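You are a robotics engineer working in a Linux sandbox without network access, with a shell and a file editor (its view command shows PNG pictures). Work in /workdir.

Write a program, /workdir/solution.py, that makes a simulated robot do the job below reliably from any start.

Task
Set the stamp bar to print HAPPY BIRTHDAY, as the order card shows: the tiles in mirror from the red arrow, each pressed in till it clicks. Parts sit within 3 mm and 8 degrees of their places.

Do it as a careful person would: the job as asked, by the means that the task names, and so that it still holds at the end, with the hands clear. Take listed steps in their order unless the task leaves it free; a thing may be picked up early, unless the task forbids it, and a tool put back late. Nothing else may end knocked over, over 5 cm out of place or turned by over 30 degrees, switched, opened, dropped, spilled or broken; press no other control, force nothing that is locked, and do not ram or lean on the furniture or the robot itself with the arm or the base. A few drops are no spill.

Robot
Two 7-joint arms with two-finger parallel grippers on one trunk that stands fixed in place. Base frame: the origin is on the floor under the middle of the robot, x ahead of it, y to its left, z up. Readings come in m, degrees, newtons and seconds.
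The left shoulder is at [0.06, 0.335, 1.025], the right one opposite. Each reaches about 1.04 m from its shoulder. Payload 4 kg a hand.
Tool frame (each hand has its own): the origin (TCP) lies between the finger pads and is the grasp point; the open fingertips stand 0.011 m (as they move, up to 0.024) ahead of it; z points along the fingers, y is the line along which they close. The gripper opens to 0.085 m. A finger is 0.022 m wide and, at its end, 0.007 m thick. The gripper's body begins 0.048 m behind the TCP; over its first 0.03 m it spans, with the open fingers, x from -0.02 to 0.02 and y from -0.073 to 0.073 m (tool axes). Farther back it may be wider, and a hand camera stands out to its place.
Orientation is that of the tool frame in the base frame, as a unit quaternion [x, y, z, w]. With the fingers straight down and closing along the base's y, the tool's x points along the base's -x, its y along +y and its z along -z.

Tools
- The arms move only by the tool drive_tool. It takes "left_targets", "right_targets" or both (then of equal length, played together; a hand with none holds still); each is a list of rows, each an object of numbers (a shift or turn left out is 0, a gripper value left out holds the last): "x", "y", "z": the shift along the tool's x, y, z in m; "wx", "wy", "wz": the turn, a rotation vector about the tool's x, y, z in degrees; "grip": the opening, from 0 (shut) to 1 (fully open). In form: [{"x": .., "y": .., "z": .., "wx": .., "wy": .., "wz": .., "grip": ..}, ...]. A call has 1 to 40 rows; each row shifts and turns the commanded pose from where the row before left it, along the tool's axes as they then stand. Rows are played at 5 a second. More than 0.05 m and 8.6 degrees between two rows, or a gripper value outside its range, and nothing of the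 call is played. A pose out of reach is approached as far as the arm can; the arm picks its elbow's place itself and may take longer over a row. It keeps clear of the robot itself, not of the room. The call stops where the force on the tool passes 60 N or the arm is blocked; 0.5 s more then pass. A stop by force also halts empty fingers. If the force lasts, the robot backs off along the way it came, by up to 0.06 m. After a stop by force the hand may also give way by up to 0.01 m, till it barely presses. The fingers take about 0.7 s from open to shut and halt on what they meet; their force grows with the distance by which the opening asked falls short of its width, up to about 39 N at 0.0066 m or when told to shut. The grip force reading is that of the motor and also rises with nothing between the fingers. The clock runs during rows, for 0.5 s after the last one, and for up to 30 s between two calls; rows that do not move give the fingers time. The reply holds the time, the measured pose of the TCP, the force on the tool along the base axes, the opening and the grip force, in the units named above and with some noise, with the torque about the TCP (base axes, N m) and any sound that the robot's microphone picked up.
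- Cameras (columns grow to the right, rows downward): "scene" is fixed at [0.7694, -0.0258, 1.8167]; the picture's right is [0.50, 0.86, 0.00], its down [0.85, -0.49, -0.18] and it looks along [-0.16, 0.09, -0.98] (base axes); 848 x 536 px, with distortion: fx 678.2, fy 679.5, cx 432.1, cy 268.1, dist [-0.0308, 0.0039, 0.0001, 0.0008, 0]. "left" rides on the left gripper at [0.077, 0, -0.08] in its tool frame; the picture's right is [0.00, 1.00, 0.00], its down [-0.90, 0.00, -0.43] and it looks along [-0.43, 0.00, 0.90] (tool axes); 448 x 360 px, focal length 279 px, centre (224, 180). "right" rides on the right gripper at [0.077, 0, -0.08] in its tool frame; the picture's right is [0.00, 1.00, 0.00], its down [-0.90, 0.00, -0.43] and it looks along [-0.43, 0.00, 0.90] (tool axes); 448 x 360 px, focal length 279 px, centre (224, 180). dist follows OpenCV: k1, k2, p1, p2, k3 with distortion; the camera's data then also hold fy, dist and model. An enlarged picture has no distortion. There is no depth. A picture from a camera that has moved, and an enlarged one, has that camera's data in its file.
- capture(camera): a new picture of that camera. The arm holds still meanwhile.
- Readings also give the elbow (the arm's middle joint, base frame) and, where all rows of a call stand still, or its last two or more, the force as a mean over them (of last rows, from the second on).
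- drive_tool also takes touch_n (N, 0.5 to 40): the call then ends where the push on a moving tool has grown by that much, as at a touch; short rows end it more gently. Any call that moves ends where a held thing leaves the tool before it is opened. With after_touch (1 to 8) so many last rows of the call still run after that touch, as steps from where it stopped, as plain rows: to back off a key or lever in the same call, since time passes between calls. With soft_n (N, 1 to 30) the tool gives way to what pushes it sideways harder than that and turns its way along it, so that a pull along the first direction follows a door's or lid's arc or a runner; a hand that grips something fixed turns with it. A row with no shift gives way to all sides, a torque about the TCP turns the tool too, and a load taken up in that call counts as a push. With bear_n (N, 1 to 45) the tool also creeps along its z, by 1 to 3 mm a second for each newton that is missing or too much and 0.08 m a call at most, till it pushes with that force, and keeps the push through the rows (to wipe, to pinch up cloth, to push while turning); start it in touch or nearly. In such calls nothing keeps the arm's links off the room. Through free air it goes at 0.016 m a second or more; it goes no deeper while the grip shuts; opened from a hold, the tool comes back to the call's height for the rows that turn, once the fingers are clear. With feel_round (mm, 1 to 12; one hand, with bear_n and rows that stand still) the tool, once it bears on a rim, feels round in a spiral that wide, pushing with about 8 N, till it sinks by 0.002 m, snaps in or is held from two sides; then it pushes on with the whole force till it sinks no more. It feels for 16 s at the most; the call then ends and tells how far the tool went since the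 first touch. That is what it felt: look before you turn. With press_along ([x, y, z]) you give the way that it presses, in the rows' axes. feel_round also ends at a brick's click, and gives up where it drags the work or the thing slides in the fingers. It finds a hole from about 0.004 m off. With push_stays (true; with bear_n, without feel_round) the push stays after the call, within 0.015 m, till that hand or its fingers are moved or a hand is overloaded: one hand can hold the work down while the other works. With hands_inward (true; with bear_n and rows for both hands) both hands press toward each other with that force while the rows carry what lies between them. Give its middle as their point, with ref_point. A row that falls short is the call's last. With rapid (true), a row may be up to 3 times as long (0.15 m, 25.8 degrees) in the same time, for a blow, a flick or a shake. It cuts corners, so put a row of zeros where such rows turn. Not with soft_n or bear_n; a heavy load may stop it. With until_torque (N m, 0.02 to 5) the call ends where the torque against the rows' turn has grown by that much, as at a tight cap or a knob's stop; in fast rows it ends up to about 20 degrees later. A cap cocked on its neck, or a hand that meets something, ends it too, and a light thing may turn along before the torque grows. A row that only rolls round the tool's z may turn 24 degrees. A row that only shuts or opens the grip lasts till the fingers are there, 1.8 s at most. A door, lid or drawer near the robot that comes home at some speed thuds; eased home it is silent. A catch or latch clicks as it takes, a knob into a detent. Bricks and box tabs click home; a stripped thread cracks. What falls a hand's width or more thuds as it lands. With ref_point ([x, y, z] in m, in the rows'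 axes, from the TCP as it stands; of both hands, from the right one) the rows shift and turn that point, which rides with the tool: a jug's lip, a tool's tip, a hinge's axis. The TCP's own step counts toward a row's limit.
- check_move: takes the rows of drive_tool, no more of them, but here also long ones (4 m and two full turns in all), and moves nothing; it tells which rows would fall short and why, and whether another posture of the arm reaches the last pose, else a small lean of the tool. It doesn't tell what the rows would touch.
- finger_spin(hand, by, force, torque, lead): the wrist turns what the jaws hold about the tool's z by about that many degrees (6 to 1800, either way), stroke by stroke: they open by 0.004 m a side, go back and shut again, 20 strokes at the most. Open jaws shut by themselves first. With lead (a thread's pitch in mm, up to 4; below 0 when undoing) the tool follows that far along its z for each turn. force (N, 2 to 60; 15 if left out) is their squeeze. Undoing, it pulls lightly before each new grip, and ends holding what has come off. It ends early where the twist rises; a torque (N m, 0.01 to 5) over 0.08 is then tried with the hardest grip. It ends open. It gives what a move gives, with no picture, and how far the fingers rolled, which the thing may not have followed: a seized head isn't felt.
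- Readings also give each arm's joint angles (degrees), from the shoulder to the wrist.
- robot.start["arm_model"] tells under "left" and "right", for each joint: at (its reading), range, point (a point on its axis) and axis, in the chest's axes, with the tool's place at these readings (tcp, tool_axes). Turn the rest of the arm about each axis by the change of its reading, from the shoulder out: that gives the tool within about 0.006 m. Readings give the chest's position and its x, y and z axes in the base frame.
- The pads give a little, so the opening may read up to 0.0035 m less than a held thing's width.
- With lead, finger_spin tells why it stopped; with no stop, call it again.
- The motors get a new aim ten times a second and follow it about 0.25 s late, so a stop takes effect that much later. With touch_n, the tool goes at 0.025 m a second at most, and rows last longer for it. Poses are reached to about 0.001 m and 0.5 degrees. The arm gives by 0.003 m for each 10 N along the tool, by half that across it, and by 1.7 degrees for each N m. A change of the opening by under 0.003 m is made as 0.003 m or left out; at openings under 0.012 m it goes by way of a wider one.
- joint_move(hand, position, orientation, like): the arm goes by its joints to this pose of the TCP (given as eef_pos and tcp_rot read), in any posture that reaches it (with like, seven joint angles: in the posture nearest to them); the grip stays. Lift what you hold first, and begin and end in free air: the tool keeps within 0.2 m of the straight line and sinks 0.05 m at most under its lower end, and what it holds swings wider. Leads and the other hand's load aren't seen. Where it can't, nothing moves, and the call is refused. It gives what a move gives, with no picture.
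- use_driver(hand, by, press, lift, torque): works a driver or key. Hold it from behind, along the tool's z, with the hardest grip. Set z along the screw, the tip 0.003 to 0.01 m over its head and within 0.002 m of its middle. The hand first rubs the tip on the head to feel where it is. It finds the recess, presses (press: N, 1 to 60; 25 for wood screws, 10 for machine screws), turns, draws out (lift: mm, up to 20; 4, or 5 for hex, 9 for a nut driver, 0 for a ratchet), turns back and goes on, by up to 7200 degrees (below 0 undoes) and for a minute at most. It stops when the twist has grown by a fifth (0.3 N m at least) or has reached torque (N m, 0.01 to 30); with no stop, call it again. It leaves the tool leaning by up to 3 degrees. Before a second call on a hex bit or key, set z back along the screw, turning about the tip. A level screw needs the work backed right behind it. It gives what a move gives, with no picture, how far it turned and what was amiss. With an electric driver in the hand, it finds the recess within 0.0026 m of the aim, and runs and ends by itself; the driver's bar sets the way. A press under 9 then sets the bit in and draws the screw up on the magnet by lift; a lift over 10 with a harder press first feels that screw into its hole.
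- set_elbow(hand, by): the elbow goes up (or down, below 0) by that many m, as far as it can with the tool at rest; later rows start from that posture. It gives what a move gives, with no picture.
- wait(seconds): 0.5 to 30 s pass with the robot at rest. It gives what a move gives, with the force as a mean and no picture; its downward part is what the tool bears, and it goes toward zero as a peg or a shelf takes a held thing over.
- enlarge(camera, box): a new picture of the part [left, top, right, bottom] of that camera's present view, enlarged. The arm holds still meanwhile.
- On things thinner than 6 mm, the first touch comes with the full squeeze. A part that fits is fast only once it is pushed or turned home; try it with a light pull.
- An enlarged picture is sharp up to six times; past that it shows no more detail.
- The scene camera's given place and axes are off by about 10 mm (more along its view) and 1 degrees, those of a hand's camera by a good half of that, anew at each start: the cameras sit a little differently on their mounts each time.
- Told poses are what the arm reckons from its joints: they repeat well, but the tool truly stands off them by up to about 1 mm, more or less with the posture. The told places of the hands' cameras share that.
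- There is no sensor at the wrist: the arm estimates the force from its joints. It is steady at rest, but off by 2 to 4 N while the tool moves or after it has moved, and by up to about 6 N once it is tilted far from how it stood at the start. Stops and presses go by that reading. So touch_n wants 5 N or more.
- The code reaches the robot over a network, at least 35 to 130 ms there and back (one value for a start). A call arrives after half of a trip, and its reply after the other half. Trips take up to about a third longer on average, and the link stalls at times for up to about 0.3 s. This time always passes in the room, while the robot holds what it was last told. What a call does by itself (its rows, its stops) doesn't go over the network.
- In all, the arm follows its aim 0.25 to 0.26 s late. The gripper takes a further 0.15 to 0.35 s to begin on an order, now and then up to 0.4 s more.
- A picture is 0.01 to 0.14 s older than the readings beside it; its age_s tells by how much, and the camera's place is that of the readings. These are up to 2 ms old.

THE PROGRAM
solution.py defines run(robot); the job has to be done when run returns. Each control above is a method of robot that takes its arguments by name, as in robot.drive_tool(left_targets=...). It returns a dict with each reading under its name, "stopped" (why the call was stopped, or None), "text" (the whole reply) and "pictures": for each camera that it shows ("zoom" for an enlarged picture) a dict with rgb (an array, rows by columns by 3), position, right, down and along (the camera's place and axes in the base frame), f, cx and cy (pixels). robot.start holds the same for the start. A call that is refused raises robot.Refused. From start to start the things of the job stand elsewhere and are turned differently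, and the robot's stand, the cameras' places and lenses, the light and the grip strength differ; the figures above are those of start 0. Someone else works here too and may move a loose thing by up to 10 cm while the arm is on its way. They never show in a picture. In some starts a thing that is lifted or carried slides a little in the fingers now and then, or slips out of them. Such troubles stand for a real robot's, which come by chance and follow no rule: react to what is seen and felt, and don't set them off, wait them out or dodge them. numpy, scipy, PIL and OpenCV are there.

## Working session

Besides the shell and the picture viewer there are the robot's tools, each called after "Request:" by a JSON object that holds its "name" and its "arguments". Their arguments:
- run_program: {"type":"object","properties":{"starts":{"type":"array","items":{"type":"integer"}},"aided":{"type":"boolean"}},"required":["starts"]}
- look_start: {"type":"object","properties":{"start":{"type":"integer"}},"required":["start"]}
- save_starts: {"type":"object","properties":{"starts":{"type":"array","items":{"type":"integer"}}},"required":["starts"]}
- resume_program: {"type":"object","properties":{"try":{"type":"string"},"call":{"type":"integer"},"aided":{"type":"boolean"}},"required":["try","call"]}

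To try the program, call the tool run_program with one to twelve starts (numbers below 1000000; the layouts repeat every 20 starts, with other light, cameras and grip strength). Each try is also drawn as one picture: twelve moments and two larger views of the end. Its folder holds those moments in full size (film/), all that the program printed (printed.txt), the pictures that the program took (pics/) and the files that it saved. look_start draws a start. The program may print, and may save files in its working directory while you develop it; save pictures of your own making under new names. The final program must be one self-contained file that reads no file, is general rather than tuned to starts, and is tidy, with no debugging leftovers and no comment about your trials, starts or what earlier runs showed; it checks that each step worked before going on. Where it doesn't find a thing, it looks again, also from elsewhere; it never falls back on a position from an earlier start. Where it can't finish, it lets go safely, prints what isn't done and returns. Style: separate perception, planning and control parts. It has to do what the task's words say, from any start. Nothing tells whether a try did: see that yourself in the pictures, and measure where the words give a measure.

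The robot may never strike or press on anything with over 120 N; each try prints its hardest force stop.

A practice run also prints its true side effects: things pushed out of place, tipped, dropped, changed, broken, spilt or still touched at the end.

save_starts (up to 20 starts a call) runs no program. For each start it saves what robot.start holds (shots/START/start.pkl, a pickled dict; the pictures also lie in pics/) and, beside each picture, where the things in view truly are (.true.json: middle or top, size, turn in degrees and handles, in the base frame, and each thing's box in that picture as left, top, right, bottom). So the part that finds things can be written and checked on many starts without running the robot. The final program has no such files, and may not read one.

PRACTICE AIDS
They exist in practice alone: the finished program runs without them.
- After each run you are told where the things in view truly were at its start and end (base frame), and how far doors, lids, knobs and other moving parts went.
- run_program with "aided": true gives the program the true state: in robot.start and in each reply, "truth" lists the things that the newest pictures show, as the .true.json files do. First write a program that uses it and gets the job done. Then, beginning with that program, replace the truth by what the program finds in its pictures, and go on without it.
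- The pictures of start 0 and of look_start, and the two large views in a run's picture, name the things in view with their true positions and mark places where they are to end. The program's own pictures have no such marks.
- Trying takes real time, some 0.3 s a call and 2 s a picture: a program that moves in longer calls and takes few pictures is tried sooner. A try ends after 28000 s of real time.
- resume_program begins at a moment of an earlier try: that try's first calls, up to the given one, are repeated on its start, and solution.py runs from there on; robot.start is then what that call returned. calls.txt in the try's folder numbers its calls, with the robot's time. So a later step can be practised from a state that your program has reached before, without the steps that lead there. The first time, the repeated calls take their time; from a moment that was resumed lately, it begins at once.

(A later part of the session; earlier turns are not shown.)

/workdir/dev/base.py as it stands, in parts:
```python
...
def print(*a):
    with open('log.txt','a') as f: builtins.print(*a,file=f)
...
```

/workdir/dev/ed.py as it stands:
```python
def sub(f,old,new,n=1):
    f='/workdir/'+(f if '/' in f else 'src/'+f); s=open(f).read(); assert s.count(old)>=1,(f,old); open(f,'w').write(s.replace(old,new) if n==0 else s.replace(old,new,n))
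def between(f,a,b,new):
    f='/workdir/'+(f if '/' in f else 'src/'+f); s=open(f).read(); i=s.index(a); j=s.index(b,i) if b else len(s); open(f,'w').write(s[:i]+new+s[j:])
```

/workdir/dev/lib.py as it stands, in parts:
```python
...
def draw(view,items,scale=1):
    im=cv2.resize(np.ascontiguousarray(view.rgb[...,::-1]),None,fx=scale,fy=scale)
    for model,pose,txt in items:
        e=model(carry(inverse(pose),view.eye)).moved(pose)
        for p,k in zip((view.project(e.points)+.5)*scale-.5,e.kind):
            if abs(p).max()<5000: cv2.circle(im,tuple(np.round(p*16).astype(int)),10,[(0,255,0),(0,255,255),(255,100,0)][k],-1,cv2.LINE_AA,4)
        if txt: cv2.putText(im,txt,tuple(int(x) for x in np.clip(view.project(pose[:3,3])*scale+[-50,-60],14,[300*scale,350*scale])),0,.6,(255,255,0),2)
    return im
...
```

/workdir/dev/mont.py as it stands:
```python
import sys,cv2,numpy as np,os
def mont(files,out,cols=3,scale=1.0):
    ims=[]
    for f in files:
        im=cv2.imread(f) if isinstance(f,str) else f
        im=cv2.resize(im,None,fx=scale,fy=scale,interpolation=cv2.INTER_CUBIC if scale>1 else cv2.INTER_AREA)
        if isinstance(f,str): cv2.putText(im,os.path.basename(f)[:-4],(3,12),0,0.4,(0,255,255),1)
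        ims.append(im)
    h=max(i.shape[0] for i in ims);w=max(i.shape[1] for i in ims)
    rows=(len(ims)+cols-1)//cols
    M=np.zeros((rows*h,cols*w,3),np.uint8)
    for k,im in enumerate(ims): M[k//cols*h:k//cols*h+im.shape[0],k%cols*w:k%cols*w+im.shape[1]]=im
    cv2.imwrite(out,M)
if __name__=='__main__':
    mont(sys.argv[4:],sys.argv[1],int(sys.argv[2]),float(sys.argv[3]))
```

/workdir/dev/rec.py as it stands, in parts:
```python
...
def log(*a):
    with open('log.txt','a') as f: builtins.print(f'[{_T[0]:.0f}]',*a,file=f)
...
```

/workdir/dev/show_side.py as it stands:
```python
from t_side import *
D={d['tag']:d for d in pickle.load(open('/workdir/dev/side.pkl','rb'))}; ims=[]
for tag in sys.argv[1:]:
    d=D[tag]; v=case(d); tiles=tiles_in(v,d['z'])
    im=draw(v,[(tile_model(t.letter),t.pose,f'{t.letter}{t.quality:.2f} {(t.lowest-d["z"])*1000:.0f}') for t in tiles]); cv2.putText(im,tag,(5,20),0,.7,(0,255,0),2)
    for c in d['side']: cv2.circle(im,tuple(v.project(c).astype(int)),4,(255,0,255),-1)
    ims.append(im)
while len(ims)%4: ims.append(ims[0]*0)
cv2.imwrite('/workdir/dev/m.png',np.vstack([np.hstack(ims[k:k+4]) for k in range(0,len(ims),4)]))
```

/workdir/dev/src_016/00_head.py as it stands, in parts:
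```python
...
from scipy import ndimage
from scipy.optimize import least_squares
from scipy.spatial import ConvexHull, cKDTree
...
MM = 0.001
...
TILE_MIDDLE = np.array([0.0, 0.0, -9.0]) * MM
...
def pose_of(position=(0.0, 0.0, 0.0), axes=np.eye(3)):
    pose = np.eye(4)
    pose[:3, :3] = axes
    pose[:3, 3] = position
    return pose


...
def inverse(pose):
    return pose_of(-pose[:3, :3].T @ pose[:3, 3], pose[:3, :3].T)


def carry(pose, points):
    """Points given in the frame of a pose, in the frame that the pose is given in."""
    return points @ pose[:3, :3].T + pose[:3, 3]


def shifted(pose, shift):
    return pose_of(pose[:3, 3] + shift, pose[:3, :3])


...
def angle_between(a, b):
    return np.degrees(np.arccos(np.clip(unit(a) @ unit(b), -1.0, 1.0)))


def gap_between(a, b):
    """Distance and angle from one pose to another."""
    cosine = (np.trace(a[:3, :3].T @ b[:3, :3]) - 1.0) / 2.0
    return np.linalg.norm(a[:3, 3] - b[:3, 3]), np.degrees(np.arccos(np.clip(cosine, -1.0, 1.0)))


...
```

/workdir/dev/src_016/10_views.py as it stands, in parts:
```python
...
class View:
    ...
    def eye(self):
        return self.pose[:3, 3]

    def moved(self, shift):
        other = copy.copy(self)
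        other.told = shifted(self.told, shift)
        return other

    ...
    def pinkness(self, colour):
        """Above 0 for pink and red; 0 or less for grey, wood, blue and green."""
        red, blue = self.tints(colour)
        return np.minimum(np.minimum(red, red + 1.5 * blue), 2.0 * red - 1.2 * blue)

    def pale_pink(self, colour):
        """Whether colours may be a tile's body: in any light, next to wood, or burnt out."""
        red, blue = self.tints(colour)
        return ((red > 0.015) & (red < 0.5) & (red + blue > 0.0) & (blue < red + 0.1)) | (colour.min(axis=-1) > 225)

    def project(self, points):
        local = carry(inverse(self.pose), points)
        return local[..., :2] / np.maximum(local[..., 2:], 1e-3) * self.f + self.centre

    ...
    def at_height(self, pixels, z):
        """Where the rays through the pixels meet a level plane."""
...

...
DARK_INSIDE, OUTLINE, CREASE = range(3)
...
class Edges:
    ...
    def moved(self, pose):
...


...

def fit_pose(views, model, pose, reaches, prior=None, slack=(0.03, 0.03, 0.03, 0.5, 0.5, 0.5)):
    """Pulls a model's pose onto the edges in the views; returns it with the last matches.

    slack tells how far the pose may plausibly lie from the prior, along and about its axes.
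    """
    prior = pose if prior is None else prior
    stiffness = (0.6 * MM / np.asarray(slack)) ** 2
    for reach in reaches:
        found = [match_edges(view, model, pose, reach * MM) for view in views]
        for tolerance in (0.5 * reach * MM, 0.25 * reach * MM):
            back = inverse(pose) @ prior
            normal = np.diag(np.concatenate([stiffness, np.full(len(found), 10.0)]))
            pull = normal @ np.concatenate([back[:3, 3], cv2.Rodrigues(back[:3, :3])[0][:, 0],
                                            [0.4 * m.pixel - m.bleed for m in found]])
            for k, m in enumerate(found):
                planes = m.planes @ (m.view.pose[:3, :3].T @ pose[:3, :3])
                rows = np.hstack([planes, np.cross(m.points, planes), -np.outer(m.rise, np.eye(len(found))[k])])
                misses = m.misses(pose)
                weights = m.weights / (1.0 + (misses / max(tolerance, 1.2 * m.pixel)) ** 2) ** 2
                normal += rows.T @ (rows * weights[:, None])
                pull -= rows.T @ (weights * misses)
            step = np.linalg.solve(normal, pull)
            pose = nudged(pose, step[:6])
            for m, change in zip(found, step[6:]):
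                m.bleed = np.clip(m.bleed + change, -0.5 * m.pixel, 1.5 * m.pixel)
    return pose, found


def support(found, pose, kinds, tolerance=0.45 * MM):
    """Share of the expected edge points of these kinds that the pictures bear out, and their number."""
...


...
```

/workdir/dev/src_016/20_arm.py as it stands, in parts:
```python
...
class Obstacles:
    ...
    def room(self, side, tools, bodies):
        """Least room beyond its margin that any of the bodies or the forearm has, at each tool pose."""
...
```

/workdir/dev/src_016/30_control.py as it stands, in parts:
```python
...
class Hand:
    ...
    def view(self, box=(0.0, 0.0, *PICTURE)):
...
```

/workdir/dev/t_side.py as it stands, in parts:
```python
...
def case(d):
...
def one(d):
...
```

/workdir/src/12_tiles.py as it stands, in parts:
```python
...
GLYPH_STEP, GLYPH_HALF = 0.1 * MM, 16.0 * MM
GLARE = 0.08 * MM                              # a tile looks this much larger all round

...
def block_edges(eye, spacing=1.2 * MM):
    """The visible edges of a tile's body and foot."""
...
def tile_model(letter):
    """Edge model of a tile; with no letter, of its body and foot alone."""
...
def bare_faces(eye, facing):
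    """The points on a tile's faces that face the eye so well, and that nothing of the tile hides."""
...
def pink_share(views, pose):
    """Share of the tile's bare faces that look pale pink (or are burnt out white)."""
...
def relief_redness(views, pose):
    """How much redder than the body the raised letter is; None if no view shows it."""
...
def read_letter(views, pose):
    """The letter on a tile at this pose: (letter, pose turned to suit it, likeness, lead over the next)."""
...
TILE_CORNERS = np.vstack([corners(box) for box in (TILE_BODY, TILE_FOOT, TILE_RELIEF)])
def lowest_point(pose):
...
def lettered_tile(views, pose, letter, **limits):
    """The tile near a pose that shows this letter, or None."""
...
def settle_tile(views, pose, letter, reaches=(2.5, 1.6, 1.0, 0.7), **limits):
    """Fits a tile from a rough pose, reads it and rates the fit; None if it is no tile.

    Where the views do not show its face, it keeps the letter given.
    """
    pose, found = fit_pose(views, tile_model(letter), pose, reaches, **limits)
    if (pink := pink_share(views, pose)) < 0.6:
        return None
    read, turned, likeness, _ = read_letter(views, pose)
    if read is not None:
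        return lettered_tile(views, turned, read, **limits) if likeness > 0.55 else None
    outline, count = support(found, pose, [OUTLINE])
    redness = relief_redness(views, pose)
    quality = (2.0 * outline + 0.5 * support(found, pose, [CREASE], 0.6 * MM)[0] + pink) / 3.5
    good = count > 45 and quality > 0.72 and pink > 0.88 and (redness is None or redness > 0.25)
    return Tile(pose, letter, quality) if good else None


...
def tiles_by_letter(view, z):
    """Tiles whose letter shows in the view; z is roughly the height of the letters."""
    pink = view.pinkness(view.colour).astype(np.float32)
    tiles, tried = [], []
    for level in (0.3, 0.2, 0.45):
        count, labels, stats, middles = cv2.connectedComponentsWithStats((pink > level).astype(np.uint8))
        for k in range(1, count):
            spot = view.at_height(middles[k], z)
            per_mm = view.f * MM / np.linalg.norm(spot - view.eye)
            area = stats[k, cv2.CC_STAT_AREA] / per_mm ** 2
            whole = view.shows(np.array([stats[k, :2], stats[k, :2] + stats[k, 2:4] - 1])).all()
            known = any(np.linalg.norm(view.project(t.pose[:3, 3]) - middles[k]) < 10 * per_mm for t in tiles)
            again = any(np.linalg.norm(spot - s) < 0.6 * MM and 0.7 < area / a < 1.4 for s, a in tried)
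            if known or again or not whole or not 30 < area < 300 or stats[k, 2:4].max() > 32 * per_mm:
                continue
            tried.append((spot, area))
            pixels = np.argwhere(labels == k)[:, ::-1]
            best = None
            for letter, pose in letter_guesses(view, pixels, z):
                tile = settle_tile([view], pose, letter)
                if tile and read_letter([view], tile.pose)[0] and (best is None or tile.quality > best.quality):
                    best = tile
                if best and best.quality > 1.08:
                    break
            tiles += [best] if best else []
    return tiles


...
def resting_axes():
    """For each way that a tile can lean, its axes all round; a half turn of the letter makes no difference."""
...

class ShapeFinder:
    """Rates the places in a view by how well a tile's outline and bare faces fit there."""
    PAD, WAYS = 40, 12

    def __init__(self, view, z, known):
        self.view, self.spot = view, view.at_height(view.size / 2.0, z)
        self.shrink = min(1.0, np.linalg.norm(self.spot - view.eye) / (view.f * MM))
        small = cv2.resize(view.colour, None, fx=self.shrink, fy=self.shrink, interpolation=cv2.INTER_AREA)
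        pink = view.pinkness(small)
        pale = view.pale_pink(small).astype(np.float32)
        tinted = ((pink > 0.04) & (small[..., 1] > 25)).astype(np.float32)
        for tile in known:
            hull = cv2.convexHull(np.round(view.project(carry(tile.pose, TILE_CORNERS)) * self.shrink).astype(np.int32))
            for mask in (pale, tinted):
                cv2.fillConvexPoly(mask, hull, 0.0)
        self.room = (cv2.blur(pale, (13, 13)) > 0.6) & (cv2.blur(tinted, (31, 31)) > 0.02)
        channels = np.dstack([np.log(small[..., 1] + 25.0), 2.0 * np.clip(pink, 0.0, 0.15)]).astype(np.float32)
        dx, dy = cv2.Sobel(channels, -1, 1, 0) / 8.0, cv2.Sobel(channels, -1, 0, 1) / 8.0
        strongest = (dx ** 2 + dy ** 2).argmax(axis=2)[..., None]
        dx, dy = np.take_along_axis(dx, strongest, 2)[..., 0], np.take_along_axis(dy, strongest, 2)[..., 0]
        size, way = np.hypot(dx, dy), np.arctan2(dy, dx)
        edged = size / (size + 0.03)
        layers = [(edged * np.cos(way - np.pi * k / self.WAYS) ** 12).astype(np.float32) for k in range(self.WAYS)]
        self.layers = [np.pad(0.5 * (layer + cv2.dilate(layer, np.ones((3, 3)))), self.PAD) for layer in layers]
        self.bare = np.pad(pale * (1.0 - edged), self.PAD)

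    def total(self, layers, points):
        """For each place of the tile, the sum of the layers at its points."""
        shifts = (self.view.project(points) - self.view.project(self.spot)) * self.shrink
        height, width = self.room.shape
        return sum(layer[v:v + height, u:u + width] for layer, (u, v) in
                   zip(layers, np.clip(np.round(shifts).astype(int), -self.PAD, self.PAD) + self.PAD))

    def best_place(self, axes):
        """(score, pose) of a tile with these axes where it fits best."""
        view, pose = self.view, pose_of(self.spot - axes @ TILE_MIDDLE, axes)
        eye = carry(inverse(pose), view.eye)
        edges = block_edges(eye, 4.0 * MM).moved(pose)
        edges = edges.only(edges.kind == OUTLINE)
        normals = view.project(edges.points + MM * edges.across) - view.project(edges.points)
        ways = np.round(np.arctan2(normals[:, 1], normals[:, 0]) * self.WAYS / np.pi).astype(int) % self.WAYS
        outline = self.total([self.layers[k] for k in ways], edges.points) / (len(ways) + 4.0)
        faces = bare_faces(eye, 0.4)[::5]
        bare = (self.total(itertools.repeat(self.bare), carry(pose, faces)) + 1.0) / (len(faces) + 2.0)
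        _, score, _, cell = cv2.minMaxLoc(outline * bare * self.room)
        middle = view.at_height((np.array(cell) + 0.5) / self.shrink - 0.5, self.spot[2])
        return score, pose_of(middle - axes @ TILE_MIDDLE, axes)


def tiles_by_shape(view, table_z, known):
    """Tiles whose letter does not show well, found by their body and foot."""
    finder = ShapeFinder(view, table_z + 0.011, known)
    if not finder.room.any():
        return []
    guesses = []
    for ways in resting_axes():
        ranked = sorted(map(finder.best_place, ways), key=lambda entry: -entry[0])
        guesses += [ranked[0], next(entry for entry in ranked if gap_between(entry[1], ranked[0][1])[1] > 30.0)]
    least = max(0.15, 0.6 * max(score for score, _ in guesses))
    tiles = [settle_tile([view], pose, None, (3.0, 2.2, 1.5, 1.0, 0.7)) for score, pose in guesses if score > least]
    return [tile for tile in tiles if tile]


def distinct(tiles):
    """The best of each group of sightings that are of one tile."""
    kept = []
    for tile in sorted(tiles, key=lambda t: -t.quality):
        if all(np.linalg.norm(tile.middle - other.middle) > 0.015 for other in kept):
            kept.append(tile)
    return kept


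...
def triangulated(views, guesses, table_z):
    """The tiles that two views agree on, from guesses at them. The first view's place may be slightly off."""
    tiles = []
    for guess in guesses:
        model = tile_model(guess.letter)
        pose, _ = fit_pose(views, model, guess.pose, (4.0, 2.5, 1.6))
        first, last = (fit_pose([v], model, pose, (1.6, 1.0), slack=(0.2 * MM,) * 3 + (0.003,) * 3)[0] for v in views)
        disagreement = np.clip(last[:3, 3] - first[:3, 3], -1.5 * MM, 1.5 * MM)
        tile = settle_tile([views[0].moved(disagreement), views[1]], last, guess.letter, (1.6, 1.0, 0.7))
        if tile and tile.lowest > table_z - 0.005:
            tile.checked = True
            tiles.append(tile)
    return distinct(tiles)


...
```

```bash
cd /workdir; cat > dev/t.py <<'EOF'
from t_side import *
import lib
D={d['tag']:d for d in pickle.load(open('/workdir/dev/side.pkl','rb'))}
ims=[]
for tag in sys.argv[1:]:
    d=D[tag]; v=case(d); c=d['side'][0]; print(tag,v.project(c).round())
    known=[t for t in tiles_by_letter(v,d['z']+.021) if -0.006 < t.lowest - d['z'] < 0.045]
    f=ShapeFinder(v,d['z']+.011,known); G=[]
    for ways in resting_axes():
        ranked=sorted(map(f.best_place,ways),key=lambda e:-e[0]); G+=[ranked[0], next(entry for entry in ranked if gap_between(entry[1], ranked[0][1])[1] > 30.0)]
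    G.sort(key=lambda e:-e[0]); items=[]
    for s,pose in G:
        p,found=fit_pose([v],tile_model(None),pose,(3,2.2,1.5,1,.7)); rd=read_letter([v],p)
        px=np.linalg.norm(v.project(carry(p,TILE_MIDDLE))-v.project(c))
        o=support(found,p,[OUTLINE])
        if px<40 and angle_between(p[:3,2],Z)>45 or len(items)==0:
            print('   %.2f t%.0f->t%.0f px %.0f low %.0f pink %.2f out %.2f %d crease %.2f'%(s,angle_between(pose[:3,2],Z),angle_between(p[:3,2],Z),px,(lowest_point(p)-d['z'])*1000,pink_share([v],p),*o,support(found,p,[CREASE],.0006)[0]),rd[0],round(rd[2],2),relief_redness([v],p))
            items.append((o[0],(tile_model(None),p,'')))
    ims.append(draw(v,[max(items,key=lambda e:e[0])[1]]))
while len(ims)%4: ims.append(ims[0]*0)
cv2.imwrite('/workdir/dev/m.png',np.vstack([np.hstack(ims[k:k+4]) for k in range(0,len(ims),4)]))
EOF
cd dev; python t.py 010_start3:512 010_start6:107 011_start3:130 011_start7:154 16_start13:112 16_start16:516 16_start16:809 16_start16:347 16_start16:417 16_start16:360 16_start16:414 16_start16:480 | cut -c1-130
```

```text
010_start3:512 [227. 184.]
   0.33 t90->t94 px 6 low 1 pink 0.77 out 0.44 110 crease 0.75 B 0.27 0.8534354
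   0.23 t62->t69 px 13 low 1 pink 0.64 out 0.50 94 crease 0.32 T 0.38 0.8167357
   0.22 t90->t89 px 9 low -5 pink 0.74 out 0.75 112 crease 0.63 None 0.0 None
   0.21 t62->t68 px 9 low -1 pink 0.81 out 0.40 94 crease 0.30 T 0.33 0.8544344
   0.21 t52->t58 px 22 low -8 pink 0.67 out 0.47 129 crease 0.26 None 0.0 None
   0.17 t90->t90 px 19 low -2 pink 0.64 out 0.44 102 crease 0.33 None 0.0 None
   0.16 t90->t93 px 10 low -1 pink 0.69 out 0.39 101 crease 0.41 None 0.0 None
   0.16 t180->t177 px 10 low -3 pink 0.72 out 0.53 112 crease 0.52 None 0.0 None
   0.13 t180->t176 px 11 low 1 pink 0.68 out 0.49 130 crease 0.49 None 0.0 None
010_start6:107 [218. 171.]
   0.35 t90->t79 px 6 low -10 pink 0.90 out 0.65 129 crease 0.00 None 0.0 0.57555175
   0.33 t90->t85 px 23 low -55 pink 0.98 out 0.53 112 crease 0.36 None 0.0 0.089908965
   0.30 t62->t59 px 15 low -34 pink 0.77 out 0.47 105 crease 0.66 None 0.0 0.35450476
   0.29 t90->t88 px 14 low -35 pink 0.82 out 0.54 125 crease 0.00 None 0.0 None
   0.27 t90->t91 px 7 low -6 pink 0.91 out 0.67 113 crease 0.00 None 0.0 0.10617462
   0.23 t180->t166 px 8 low -25 pink 0.91 out 0.59 129 crease 0.29 None 0.0 None
   0.22 t62->t64 px 10 low -30 pink 0.83 out 0.47 104 crease 0.30 None 0.0 0.097999774
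   0.20 t52->t59 px 8 low -7 pink 0.81 out 0.69 109 crease 0.86 T 0.5 0.10772968
   0.19 t180->t176 px 14 low -44 pink 0.81 out 0.55 140 crease 0.20 None 0.0 None
011_start3:130 [224. 131.]
   0.45 t90->t90 px 7 low 17 pink 1.00 out 0.74 106 crease 0.05 None 0.0 None
   0.43 t90->t90 px 6 low -16 pink 1.00 out 0.68 113 crease 0.00 None 0.0 None
   0.32 t90->t102 px 8 low -13 pink 0.98 out 0.55 111 crease 0.21 None 0.0 None
   0.31 t90->t101 px 2 low 4 pink 0.92 out 0.40 113 crease 0.00 None 0.0 None
   0.29 t62->t54 px 32 low -5 pink 0.80 out 0.33 101 crease 0.64 P 0.52 0.0035023256
   0.29 t180->t173 px 4 low 18 pink 0.93 out 0.60 129 crease 0.16 None 0.0 None
   0.28 t52->t56 px 9 low -8 pink 0.93 out 0.73 100 crease 0.02 L 0.2 -0.03859223
   0.23 t52->t51 px 35 low -1 pink 0.82 out 0.43 97 crease 1.00 L 0.24 -0.028787112
   0.22 t62->t59 px 8 low 14 pink 0.81 out 0.44 98 crease 0.94 T 0.36 0.0015489116
   0.20 t180->t173 px 8 low -5 pink 0.85 out 0.42 140 crease 0.19 None 0.0 None
011_start7:154 [219. 189.]
   0.45 t90->t91 px 4 low -8 pink 1.00 out 0.99 129 crease 0.00 None 0.0 0.7072577
   0.36 t90->t91 px 4 low -6 pink 1.00 out 0.79 129 crease 0.01 None 0.0 0.7179118
   0.31 t90->t91 px 10 low -13 pink 0.95 out 0.42 113 crease 0.00 None 0.0 0.07905864
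   0.31 t90->t95 px 8 low -8 pink 1.00 out 0.50 115 crease 0.17 None 0.0 None
   0.27 t180->t175 px 16 low -2 pink 0.84 out 0.46 129 crease 0.00 None 0.0 None
   0.23 t62->t67 px 16 low -11 pink 0.80 out 0.39 99 crease 0.99 None 0.0 0.08082385
   0.23 t62->t56 px 10 low 12 pink 0.78 out 0.45 100 crease 0.99 L 0.3 0.08192319
   0.22 t52->t50 px 24 low 4 pink 0.62 out 0.60 96 crease 0.13 P 0.07 0.07774172
   0.22 t52->t53 px 3 low -13 pink 0.91 out 0.43 108 crease 0.10 V 0.17 0.08499309
   0.19 t180->t176 px 5 low -13 pink 0.83 out 0.36 129 crease 0.00 None 0.0 None
16_start13:112 [231. 176.]
   0.37 t90->t90 px 0 low -4 pink 1.00 out 0.97 99 crease 0.99 R 0.91 0.9685786
   0.30 t90->t85 px 12 low 5 pink 0.78 out 0.50 105 crease 0.25 None 0.0 None
   0.29 t90->t89 px 7 low -13 pink 0.72 out 0.35 111 crease 0.36 None 0.0 None
   0.28 t90->t89 px 12 low -7 pink 0.75 out 0.48 112 crease 0.36 None 0.0 None
   0.27 t62->t69 px 18 low -9 pink 0.94 out 0.52 112 crease 0.99 L 0.5 0.9287668
   0.27 t52->t52 px 29 low -0 pink 0.75 out 0.42 111 crease 0.25 None 0.0 -0.03259497
   0.26 t180->t172 px 4 low -3 pink 0.78 out 0.67 125 crease 0.34 None 0.0 None
   0.23 t52->t49 px 17 low 29 pink 0.72 out 0.55 121 crease 0.28 T 0.23 0.067850344
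   0.17 t180->t175 px 3 low -3 pink 0.69 out 0.32 129 crease 0.36 None 0.0 None
16_start16:516 [316. 287.]
   0.28 t90->t90 px 8 low -5 pink 0.97 out 0.53 99 crease 0.50 None 0.0 0.66596127
   0.27 t90->t96 px 19 low -16 pink 0.76 out 0.24 103 crease 0.31 None 0.0 None
   0.26 t90->t87 px 13 low 2 pink 0.83 out 0.41 105 crease 0.52 None 0.0 0.65930355
   0.25 t90->t87 px 21 low 2 pink 0.68 out 0.22 109 crease 0.23 None 0.0 None
   0.22 t180->t175 px 10 low 2 pink 0.83 out 0.37 129 crease 0.48 None 0.0 None
16_start16:809 [313. 267.]
   0.42 t90->t92 px 6 low 14 pink 0.88 out 0.63 115 crease 0.00 None 0.0 None
   0.31 t90->t92 px 6 low 14 pink 0.93 out 0.57 112 crease 0.00 None 0.0 None
   0.31 t90->t94 px 2 low 33 pink 0.93 out 0.55 115 crease 0.00 None 0.0 None
   0.26 t90->t98 px 9 low 5 pink 0.93 out 0.48 112 crease 0.09 None 0.0 None
   0.25 t180->t172 px 15 low 13 pink 0.85 out 0.36 129 crease 0.00 None 0.0 None
   0.22 t180->t169 px 6 low 8 pink 0.88 out 0.36 129 crease 0.37 None 0.0 None
16_start16:347 [222. 221.]
   0.33 t90->t90 px 1 low -6 pink 1.00 out 0.90 111 crease 0.00 None 0.0 0.8461646
   0.32 t90->t89 px 2 low 7 pink 0.89 out 0.59 124 crease 0.00 None 0.0 None
   0.31 t90->t83 px 16 low 18 pink 0.93 out 0.45 108 crease 0.14 None 0.0 0.09518945
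   0.30 t90->t90 px 11 low 15 pink 0.84 out 0.65 116 crease 0.00 None 0.0 None
   0.25 t180->t174 px 3 low 5 pink 0.87 out 0.50 143 crease 0.00 None 0.0 None
16_start16:417 [325. 259.]
   0.39 t90->t93 px 4 low 6 pink 0.95 out 0.65 105 crease 0.08 None 0.0 None
   0.31 t90->t94 px 19 low 12 pink 0.44 out 0.25 104 crease 0.70 None 0.0 None
   0.27 t90->t90 px 5 low -8 pink 0.93 out 0.83 129 crease 0.01 None 0.0 0.74306846
   0.24 t90->t96 px 33 low 1 pink 0.86 out 0.49 124 crease 0.19 None 0.0 None
   0.23 t180->t170 px 20 low 3 pink 0.89 out 0.41 129 crease 0.12 None 0.0 None
   0.20 t180->t175 px 17 low 5 pink 0.93 out 0.35 129 crease 0.00 None 0.0 None
16_start16:360 [225. 273.]
   0.34 t90->t85 px 13 low -1 pink 0.95 out 0.34 101 crease 0.59 None 0.0 0.096169576
   0.32 t90->t83 px 16 low 12 pink 0.76 out 0.50 103 crease 0.41 None 0.0 None
   0.28 t90->t84 px 15 low 9 pink 0.92 out 0.29 100 crease 0.27 None 0.0 0.09990812
   0.27 t90->t92 px 3 low -1 pink 0.86 out 0.41 107 crease 0.33 None 0.0 None
   0.26 t180->t170 px 4 low 17 pink 0.86 out 0.42 116 crease 0.42 None 0.0 None
   0.25 t52->t53 px 11 low -2 pink 0.99 out 0.51 108 crease 0.05 None 0.0 0.06105061
   0.24 t62->t58 px 22 low -3 pink 0.78 out 0.29 105 crease 0.31 None 0.0 -0.076846324
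   0.23 t62->t60 px 12 low -6 pink 0.87 out 0.60 109 crease 0.06 None 0.0 0.057369832
16_start16:414 [265. 162.]
   0.33 t90->t90 px 1 low -8 pink 1.00 out 0.93 129 crease 0.00 None 0.0 0.72218776
   0.30 t90->t86 px 8 low 4 pink 1.00 out 0.44 109 crease 0.00 None 0.0 0.62723416
   0.27 t90->t97 px 21 low 2 pink 0.79 out 0.33 129 crease 0.00 None 0.0 None
   0.26 t90->t88 px 19 low -14 pink 0.88 out 0.41 107 crease 0.00 None 0.0 -0.017014993
   0.23 t180->t158 px 5 low -3 pink 0.71 out 0.52 113 crease 0.48 None 0.0 None
   0.23 t52->t47 px 4 low -4 pink 0.84 out 0.52 107 crease 0.07 P 0.24 0.08102313
16_start16:480 [256. 262.]
   0.34 t90->t95 px 7 low -16 pink 1.00 out 0.76 129 crease 0.03 None 0.0 0.7142605
   0.33 t90->t94 px 4 low -8 pink 1.00 out 0.83 129 crease 0.00 None 0.0 0.73483634
   0.28 t90->t89 px 7 low 12 pink 0.97 out 0.35 115 crease 0.00 None 0.0 None
   0.27 t90->t87 px 5 low 13 pink 0.91 out 0.56 112 crease 0.00 None 0.0 None
   0.24 t180->t172 px 6 low 12 pink 0.85 out 0.45 129 crease 0.00 None 0.0 None
```

View /workdir/dev/m.png

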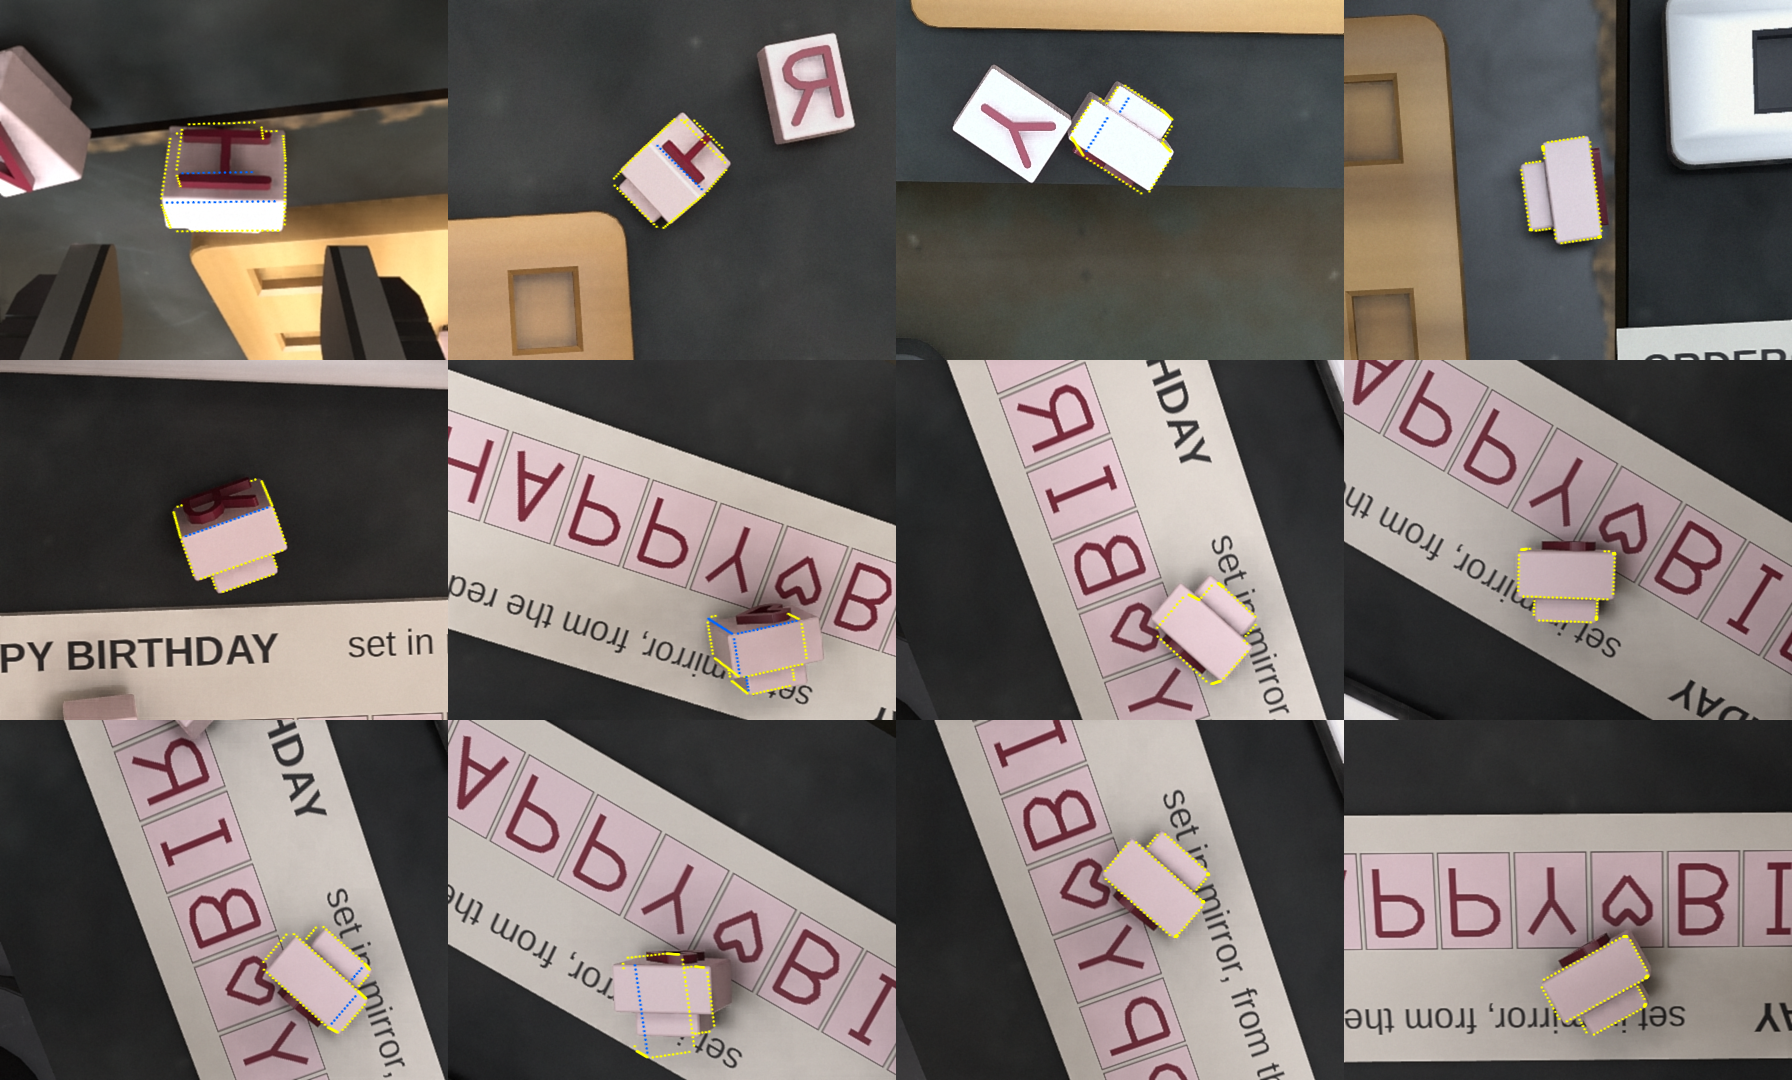

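```bash
cd /workdir; cat > dev/e.py <<'EOF'
exec(open('/workdir/dev/ed.py').read())
sub('10_views.py','''def fit_pose(views, model, pose, reaches, prior=None, slack=(0.03, 0.03, 0.03, 0.5, 0.5, 0.5)):
    """Pulls a model's pose onto the edges in the views; returns it with the last matches.

    slack tells how far the pose may plausibly lie from the prior, along and about its axes.
    """
    prior = pose if prior is None else prior
    stiffness = (0.6 * MM / np.asarray(slack)) ** 2
''','''def fit_pose(views, model, pose, reaches, slack=(0.03, 0.03, 0.03, 0.5, 0.5, 0.5), slack_axes=np.eye(3)):
    """Pulls a model's pose onto the edges in the views; returns it with the last matches.

    slack tells how far the pose may plausibly move, along and about slack_axes (given in its own frame).
    """
    prior, axes = pose, block_diag(slack_axes, slack_axes)
    stiffness = axes @ np.diag((0.6 * MM / np.asarray(slack)) ** 2) @ axes.T
''')
sub('10_views.py','normal = np.diag(np.concatenate([stiffness, np.full(len(found), 10.0)]))','normal = block_diag(stiffness, 10.0 * np.eye(len(found)))')
sub('00_head.py','from scipy.optimize import','from scipy.linalg import block_diag\nfrom scipy.optimize import')
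sub('12_tiles.py','''    if read is not None:
        return lettered_tile(views, turned, read, **limits) if likeness > 0.55 else None
''','''    if read is not None:
        if likeness < 0.55:
            return None
        if tile := lettered_tile(views, turned, read, **limits):
            return tile
        letter = None
''')
sub('12_tiles.py','''                if tile and read_letter([view], tile.pose)[0] and (best is None or tile.quality > best.quality):''','''                if tile and tile.letter and read_letter([view], tile.pose)[0] and not (best and best.quality > tile.quality):''')
sub('12_tiles.py','''    tiles = [settle_tile([view], pose, None, (3.0, 2.2, 1.5, 1.0, 0.7)) for score, pose in guesses if score > least]
    return [tile for tile in tiles if tile]
''','''    tiles = []
    for pose in [grounded(view, pose, table_z) for score, pose in guesses if score > least]:
        pose, _ = fit_pose([view], tile_model(None), pose, (3.0, 2.2, 1.5), RESTING_SLACK, pose[:3, :3].T)
        tile = settle_tile([view], pose, None, (1.5, 1.0, 0.7))
        if tile and not tile.letter and -0.015 < tile.lowest - table_z < 0.0:
            tile.pose = grounded(view, tile.pose, table_z)
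        tiles += [tile] if tile else []
    return tiles
''')
sub('12_tiles.py','''def tiles_by_shape(''','''def grounded(view, pose, z):
    """The tile's pose, moved along the line of sight until it rests at that height."""
    ray = pose[:3, 3] - view.eye
    return shifted(pose, ray * (z - lowest_point(pose)) / ray[2])


def tiles_by_shape(''')
sub('12_tiles.py','''GLARE = 0.08 * MM ''','''RESTING_SLACK = (0.03, 0.03, 0.3 * MM, 0.01, 0.01, 0.5)            # along and about the base's axes
GLARE = 0.08 * MM ''')
EOF
python dev/e.py; grep -n "prior=" src/*.py; cd dev; OMP_NUM_THREADS=1 python t_side.py
```

```text
found 59 of 76 false 17 time 1.31
missed ['010_start3:512', '010_start3:114', '010_start3:109', '010_start6:107', '011_start3:114', '011_start3:109', '011_start3:936', '011_start7:1056', '011_start7:736', '011_start7:874', '16_start14:492', '16_start16:516', '16_start16:809', '16_start16:360', '16_start16:874', '16_start16:867', '16_start16:482']
false [('010_start3:509', [(None, 0.78)]), ('010_start3:98', [('L', 1.16)]), ('010_start3:300', [(None, 0.76)]), ('010_start6:131', [('E', 1.17)]), ('011_start2:1450', [(None, 0.99)]), ('011_start2:327', [('A', 1.09)]), ('011_start4:689', [(None, 0.75)]), ('011_start4:105', [('M', 1.14)]), ('16_start12:347', [(None, 0.81), ('A', 0.78)]), ('16_start13:244', [('A', 0.78)]), ('16_start16:347', [('Y', 0.97), (None, 0.83)]), ('16_start16:867', [('*', 0.94)]), ('16_start16:480', [('Y', 0.97), (None, 0.73)]), ('16_start16:354', [('A', 0.88)])]
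```

```bash
cd /workdir; cat > dev/t.py <<'EOF'
from t_side import *
import lib
D={d['tag']:d for d in pickle.load(open('/workdir/dev/side.pkl','rb'))}
ims=[]
for tag in sys.argv[1:]:
    d=D[tag]; v=case(d); c=d['side'][0]; print(tag,v.project(c).round())
    known=[t for t in tiles_by_letter(v,d['z']+.021) if -0.006 < t.lowest - d['z'] < 0.045]
    f=ShapeFinder(v,d['z']+.011,known); G=[]
    for ways in resting_axes():
        ranked=sorted(map(f.best_place,ways),key=lambda e:-e[0]); G+=[ranked[0], next(entry for entry in ranked if gap_between(entry[1], ranked[0][1])[1] > 30.0)]
    G.sort(key=lambda e:-e[0]); items=[]
    for s,pose in G[:3]:
        pose=grounded(v,pose,d['z'])
        p,found=fit_pose([v],tile_model(None),pose,(3,2.2,1.5),RESTING_SLACK,pose[:3,:3].T)
        p,found=fit_pose([v],tile_model(None),p,(1.5,1,.7)); rd=read_letter([v],p)
        px=np.linalg.norm(v.project(carry(p,TILE_MIDDLE))-v.project(c))
        o=support(found,p,[OUTLINE])
        print('   %.2f t%.0f->t%.0f px %.0f low %.0f pink %.2f out %.2f %d crease %.2f'%(s,angle_between(pose[:3,2],Z),angle_between(p[:3,2],Z),px,(lowest_point(p)-d['z'])*1000,pink_share([v],p),*o,support(found,p,[CREASE],.0006)[0]),rd[0],round(rd[2],2),relief_redness([v],p))
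        items.append(pose)
    cc=np.clip((v.project(c)*2).astype(int),[200,180],[696,540])
    ims.append(draw(v,[(tile_model(None),items[0],'')],2)[cc[1]-180:cc[1]+180,cc[0]-200:cc[0]+200])
while len(ims)%4: ims.append(ims[0]*0)
cv2.imwrite('/workdir/dev/m.png',np.vstack([np.hstack(ims[k:k+4]) for k in range(0,len(ims),4)]))
EOF
cd dev; python t.py 010_start3:512 010_start6:107  16_start16:516 16_start16:809 16_start16:360 16_start16:874 16_start16:482 16_start14:492 | cut -c1-130
```

```text
010_start3:512 [227. 184.]
   0.33 t90->t94 px 8 low 1 pink 0.80 out 0.48 109 crease 0.77 B 0.3 0.8424014
   0.23 t62->t66 px 7 low -1 pink 0.78 out 0.41 94 crease 0.27 T 0.39 0.8441209
   0.22 t90->t92 px 10 low -3 pink 0.75 out 0.69 124 crease 0.37 None 0.0 None
010_start6:107 [218. 171.]
   0.35 t90->t86 px 6 low 0 pink 0.88 out 0.64 116 crease 0.00 None 0.0 None
   0.33 t90->t89 px 20 low -3 pink 0.90 out 0.43 113 crease 0.00 None 0.0 -0.07247461
   0.30 t52->t57 px 5 low 2 pink 0.93 out 0.83 101 crease 0.87 None 0.0 0.79772913
16_start16:516 [316. 287.]
   0.28 t90->t90 px 8 low -5 pink 0.97 out 0.52 99 crease 0.49 None 0.0 0.6640044
   0.28 t0->t1 px 285 low -3 pink 0.85 out 0.69 94 crease 0.00 A 0.72 0.6721757
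   0.27 t90->t95 px 20 low -13 pink 0.76 out 0.28 104 crease 0.25 None 0.0 None
16_start16:809 [313. 267.]
   0.42 t90->t90 px 5 low -12 pink 1.00 out 0.63 129 crease 0.00 None 0.0 0.76712006
   0.31 t90->t93 px 10 low -10 pink 0.89 out 0.65 86 crease 0.00 None 0.0 None
   0.31 t90->t92 px 4 low 1 pink 0.98 out 0.45 130 crease 0.00 None 0.0 None
16_start16:360 [225. 273.]
   0.34 t90->t89 px 14 low 1 pink 0.91 out 0.39 129 crease 0.20 None 0.0 0.006597276
   0.32 t90->t84 px 15 low 13 pink 0.76 out 0.50 104 crease 0.40 None 0.0 None
   0.30 t52->t50 px 154 low 6 pink 0.87 out 0.53 97 crease 0.39 Y 0.17 0.5609324
16_start16:874 [179. 163.]
   0.29 t90->t92 px 9 low 7 pink 1.00 out 0.51 110 crease 0.00 None 0.0 0.42891306
   0.29 t90->t88 px 6 low 1 pink 0.91 out 0.53 112 crease 0.00 None 0.0 None
   0.28 t90->t91 px 21 low 2 pink 0.91 out 0.43 114 crease 0.00 None 0.0 0.11191813
16_start16:482 [179. 261.]
   0.32 t28->t29 px 135 low 14 pink 0.88 out 0.78 94 crease 0.01 P 0.31 0.50907075
   0.30 t25->t20 px 163 low -3 pink 0.57 out 0.63 94 crease 0.82 B 0.19 0.4918519
   0.29 t90->t92 px 7 low -3 pink 1.00 out 0.57 107 crease 0.00 None 0.0 0.8182948
16_start14:492 [229. 194.]
   0.19 t90->t94 px 13 low 1 pink 0.26 out 0.48 94 crease 0.49 H 0.41 0.64457655
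   0.17 t90->t89 px 14 low -1 pink 0.86 out 0.47 94 crease 0.36 A 0.3 0.7514451
   0.17 t62->t59 px 8 low -1 pink 0.82 out 0.71 94 crease 0.00 A 0.36 0.6163295
```

View /workdir/dev/m.png

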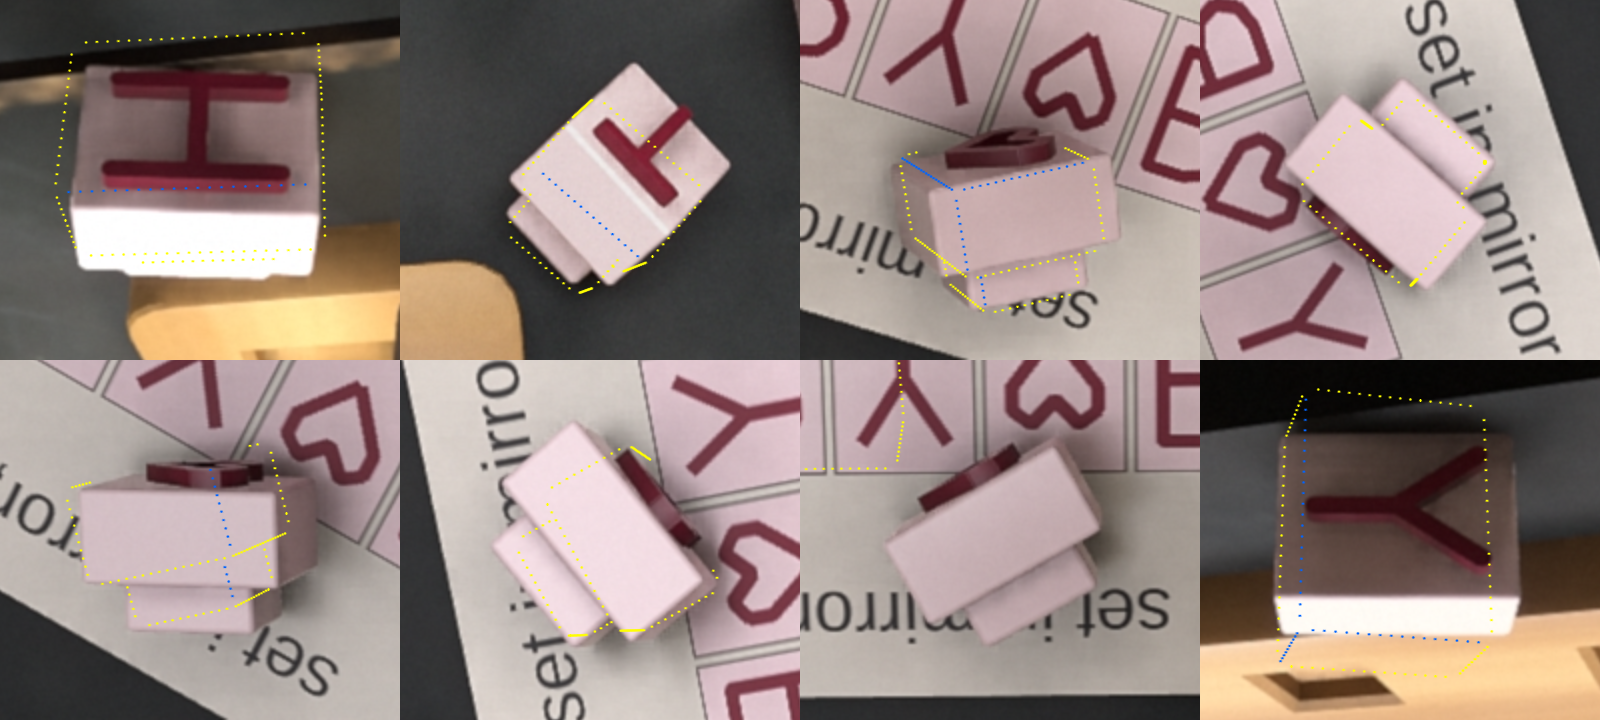

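```bash
cd /workdir; cat > dev/e.py <<'EOF'
exec(open('/workdir/dev/ed.py').read())
between('12_tiles.py','class ShapeFinder:','def grounded(','''class ShapeFinder:
    """Rates the places in a view by how well a tile's outline and bare faces fit there."""
    PAD, WAYS = 48, 12

    def __init__(self, view, table_z, known):
        self.view, self.table_z = view, table_z
        self.shrink = min(1.0, np.linalg.norm(view.at_height(view.size / 2.0, table_z) - view.eye) / (view.f * MM))
        small = cv2.resize(view.colour, None, fx=self.shrink, fy=self.shrink, interpolation=cv2.INTER_AREA)
        pink = view.pinkness(small)
        pale = view.pale_pink(small).astype(np.float32)
        tinted = ((pink > 0.04) & (small[..., 1] > 25)).astype(np.float32)
        for tile in known:
            hull = cv2.convexHull(np.round(view.project(carry(tile.pose, TILE_CORNERS)) * self.shrink).astype(np.int32))
            for mask in (pale, tinted):
                cv2.fillConvexPoly(mask, hull, 0.0)
        self.room = (cv2.blur(pale, (13, 13)) > 0.5) & (cv2.blur(tinted, (31, 31)) > 0.02)
        channels = np.dstack([np.log(small[..., 1] + 25.0), 2.0 * np.clip(pink, 0.0, 0.15)]).astype(np.float32)
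        dx, dy = cv2.Sobel(channels, -1, 1, 0) / 8.0, cv2.Sobel(channels, -1, 0, 1) / 8.0
        strongest = (dx ** 2 + dy ** 2).argmax(axis=2)[..., None]
        dx, dy = np.take_along_axis(dx, strongest, 2)[..., 0], np.take_along_axis(dy, strongest, 2)[..., 0]
        size, way = np.hypot(dx, dy), np.arctan2(dy, dx)
        edged = size / (size + 0.03)
        layers = [(edged * np.cos(way - np.pi * k / self.WAYS) ** 12).astype(np.float32) for k in range(self.WAYS)]
        self.layers = [np.pad(0.5 * (layer + cv2.dilate(layer, np.ones((3, 3)))), self.PAD) for layer in layers]
        self.bare = np.pad(pale * (1.0 - edged), self.PAD)

    def resting_at(self, pixel, axes):
        """The pose with these axes in which a tile rests on the table with its middle at that pixel."""
        pose = pose_of(self.view.at_height(pixel, self.table_z + 0.011) - axes @ TILE_MIDDLE, axes)
        return grounded(self.view, pose, self.table_z)

    def scores(self, pixel, axes):
        """How well a tile with these axes fits at each cell, if it looks as it would at that pixel."""
        view, pose, (height, width) = self.view, self.resting_at(pixel, axes), self.room.shape

        def total(layers, points):
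            shifts = np.clip(np.round((view.project(points) - pixel) * self.shrink).astype(int), -self.PAD, self.PAD)
            return sum(layer[v:v + height, u:u + width] for layer, (u, v) in zip(layers, shifts + self.PAD))

        eye = carry(inverse(pose), view.eye)
        edges, faces = block_edges(eye, 3.5 * MM).moved(pose), carry(pose, bare_faces(eye, 0.4)[::5])
        normals = view.project(edges.points + MM * edges.across) - view.project(edges.points)
        ways = np.round(np.arctan2(normals[:, 1], normals[:, 0]) * self.WAYS / np.pi).astype(int) % self.WAYS
        outline = edges.kind == OUTLINE
        fit = total([self.layers[k] for k in ways[outline]], edges.points[outline]) / (outline.sum() + 4.0)
        return fit * np.sqrt((total(itertools.repeat(self.bare), faces) + 1.0) / (len(faces) + 2.0)) * self.room

    def best_of(self, scores):
        _, score, _, cell = cv2.minMaxLoc(scores)
        return score, (np.array(cell) + 0.5) / self.shrink - 0.5

    def around(self, pixel, radius):
        rows, columns = np.indices(self.room.shape)
        return np.hypot(columns - pixel[0] * self.shrink, rows - pixel[1] * self.shrink) < radius

    def places(self):
        """The few pixels at which a tile is likeliest to lie."""
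        scores = np.max([self.scores(self.view.size / 2.0, axes) for ways in resting_axes()[1:5] for axes in ways], axis=0)
        least = max(0.2, 0.75 * scores.max())
        for _ in range(3):
            score, pixel = self.best_of(scores)
            if score > least:
                yield pixel
            scores *= ~self.around(pixel, 20.0)

    def guesses(self, pixel):
        """The likeliest poses of a tile near that pixel."""
        near, ranked = self.around(pixel, 9.0), []
        for ways in resting_axes():
            fits = [(*self.best_of(self.scores(pixel, axes) * near), axes) for axes in ways]
            ranked += [fit for k, fit in enumerate(fits) if fit[0] >= max(fits[k - 1][0], fits[(k + 1) % len(fits)][0])]
        return [self.resting_at(place, axes) for _, place, axes in sorted(ranked, key=lambda fit: -fit[0])[:10]]


''')
between('12_tiles.py','def tiles_by_shape(','def distinct(','''def tiles_by_shape(view, table_z, known):
    """Tiles whose letter does not show well, found by their body and foot."""
    finder, tiles = ShapeFinder(view, table_z, known), []
    for pixel in finder.places() if finder.room.any() else ():
        for pose in finder.guesses(pixel):
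            pose, _ = fit_pose([view], tile_model(None), pose, (3.0, 2.2, 1.5), RESTING_SLACK, pose[:3, :3].T)
            if tile := settle_tile([view], pose, None, (1.5, 1.0, 0.7)):
                if not tile.letter and -0.015 < tile.lowest - table_z < 0.0:
                    tile.pose = grounded(view, tile.pose, table_z)
                tiles.append(tile)
                if tile.quality > 0.95:
                    break
    return tiles


''')
EOF
python dev/e.py; cd dev; OMP_NUM_THREADS=1 python t_side.py
```

```text
found 67 of 76 false 21 time 1.85
missed ['010_start3:114', '010_start3:109', '011_start3:109', '011_start7:1056', '011_start7:736', '011_start7:874', '16_start16:417', '16_start16:874', '16_start16:482']
false [('010_start3:98', [('L', 1.16)]), ('010_start6:131', [('E', 1.17)]), ('011_start2:1450', [(None, 0.99)]), ('011_start2:2274', [(None, 0.83)]), ('011_start2:327', [('A', 1.09)]), ('011_start2:1026', [(None, 0.79)]), ('011_start3:1249', [(None, 0.75)]), ('011_start4:689', [(None, 0.8)]), ('011_start4:105', [('M', 1.14)]), ('011_start7:1056', [(None, 0.82)]), ('011_start9:189', [(None, 0.82)]), ('16_start12:347', [(None, 0.79), ('A', 0.78)]), ('16_start13:244', [('A', 0.78), (None, 0.73)]), ('16_start16:347', [('Y', 0.97), (None, 0.8)]), ('16_start16:867', [('*', 0.94)]), ('16_start16:480', [('Y', 0.97)]), ('16_start16:343', [(None, 0.78)]), ('16_start16:354', [('A', 0.88)])]
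```

```bash
cd /workdir/dev; python show_side.py 011_start2:2274 011_start2:1026 011_start3:1249 011_start4:689 011_start7:1056 011_start9:189 16_start12:347 16_start13:244 16_start16:347 16_start16:343 16_start16:354 16_start16:867
```

```text
(no output)
```

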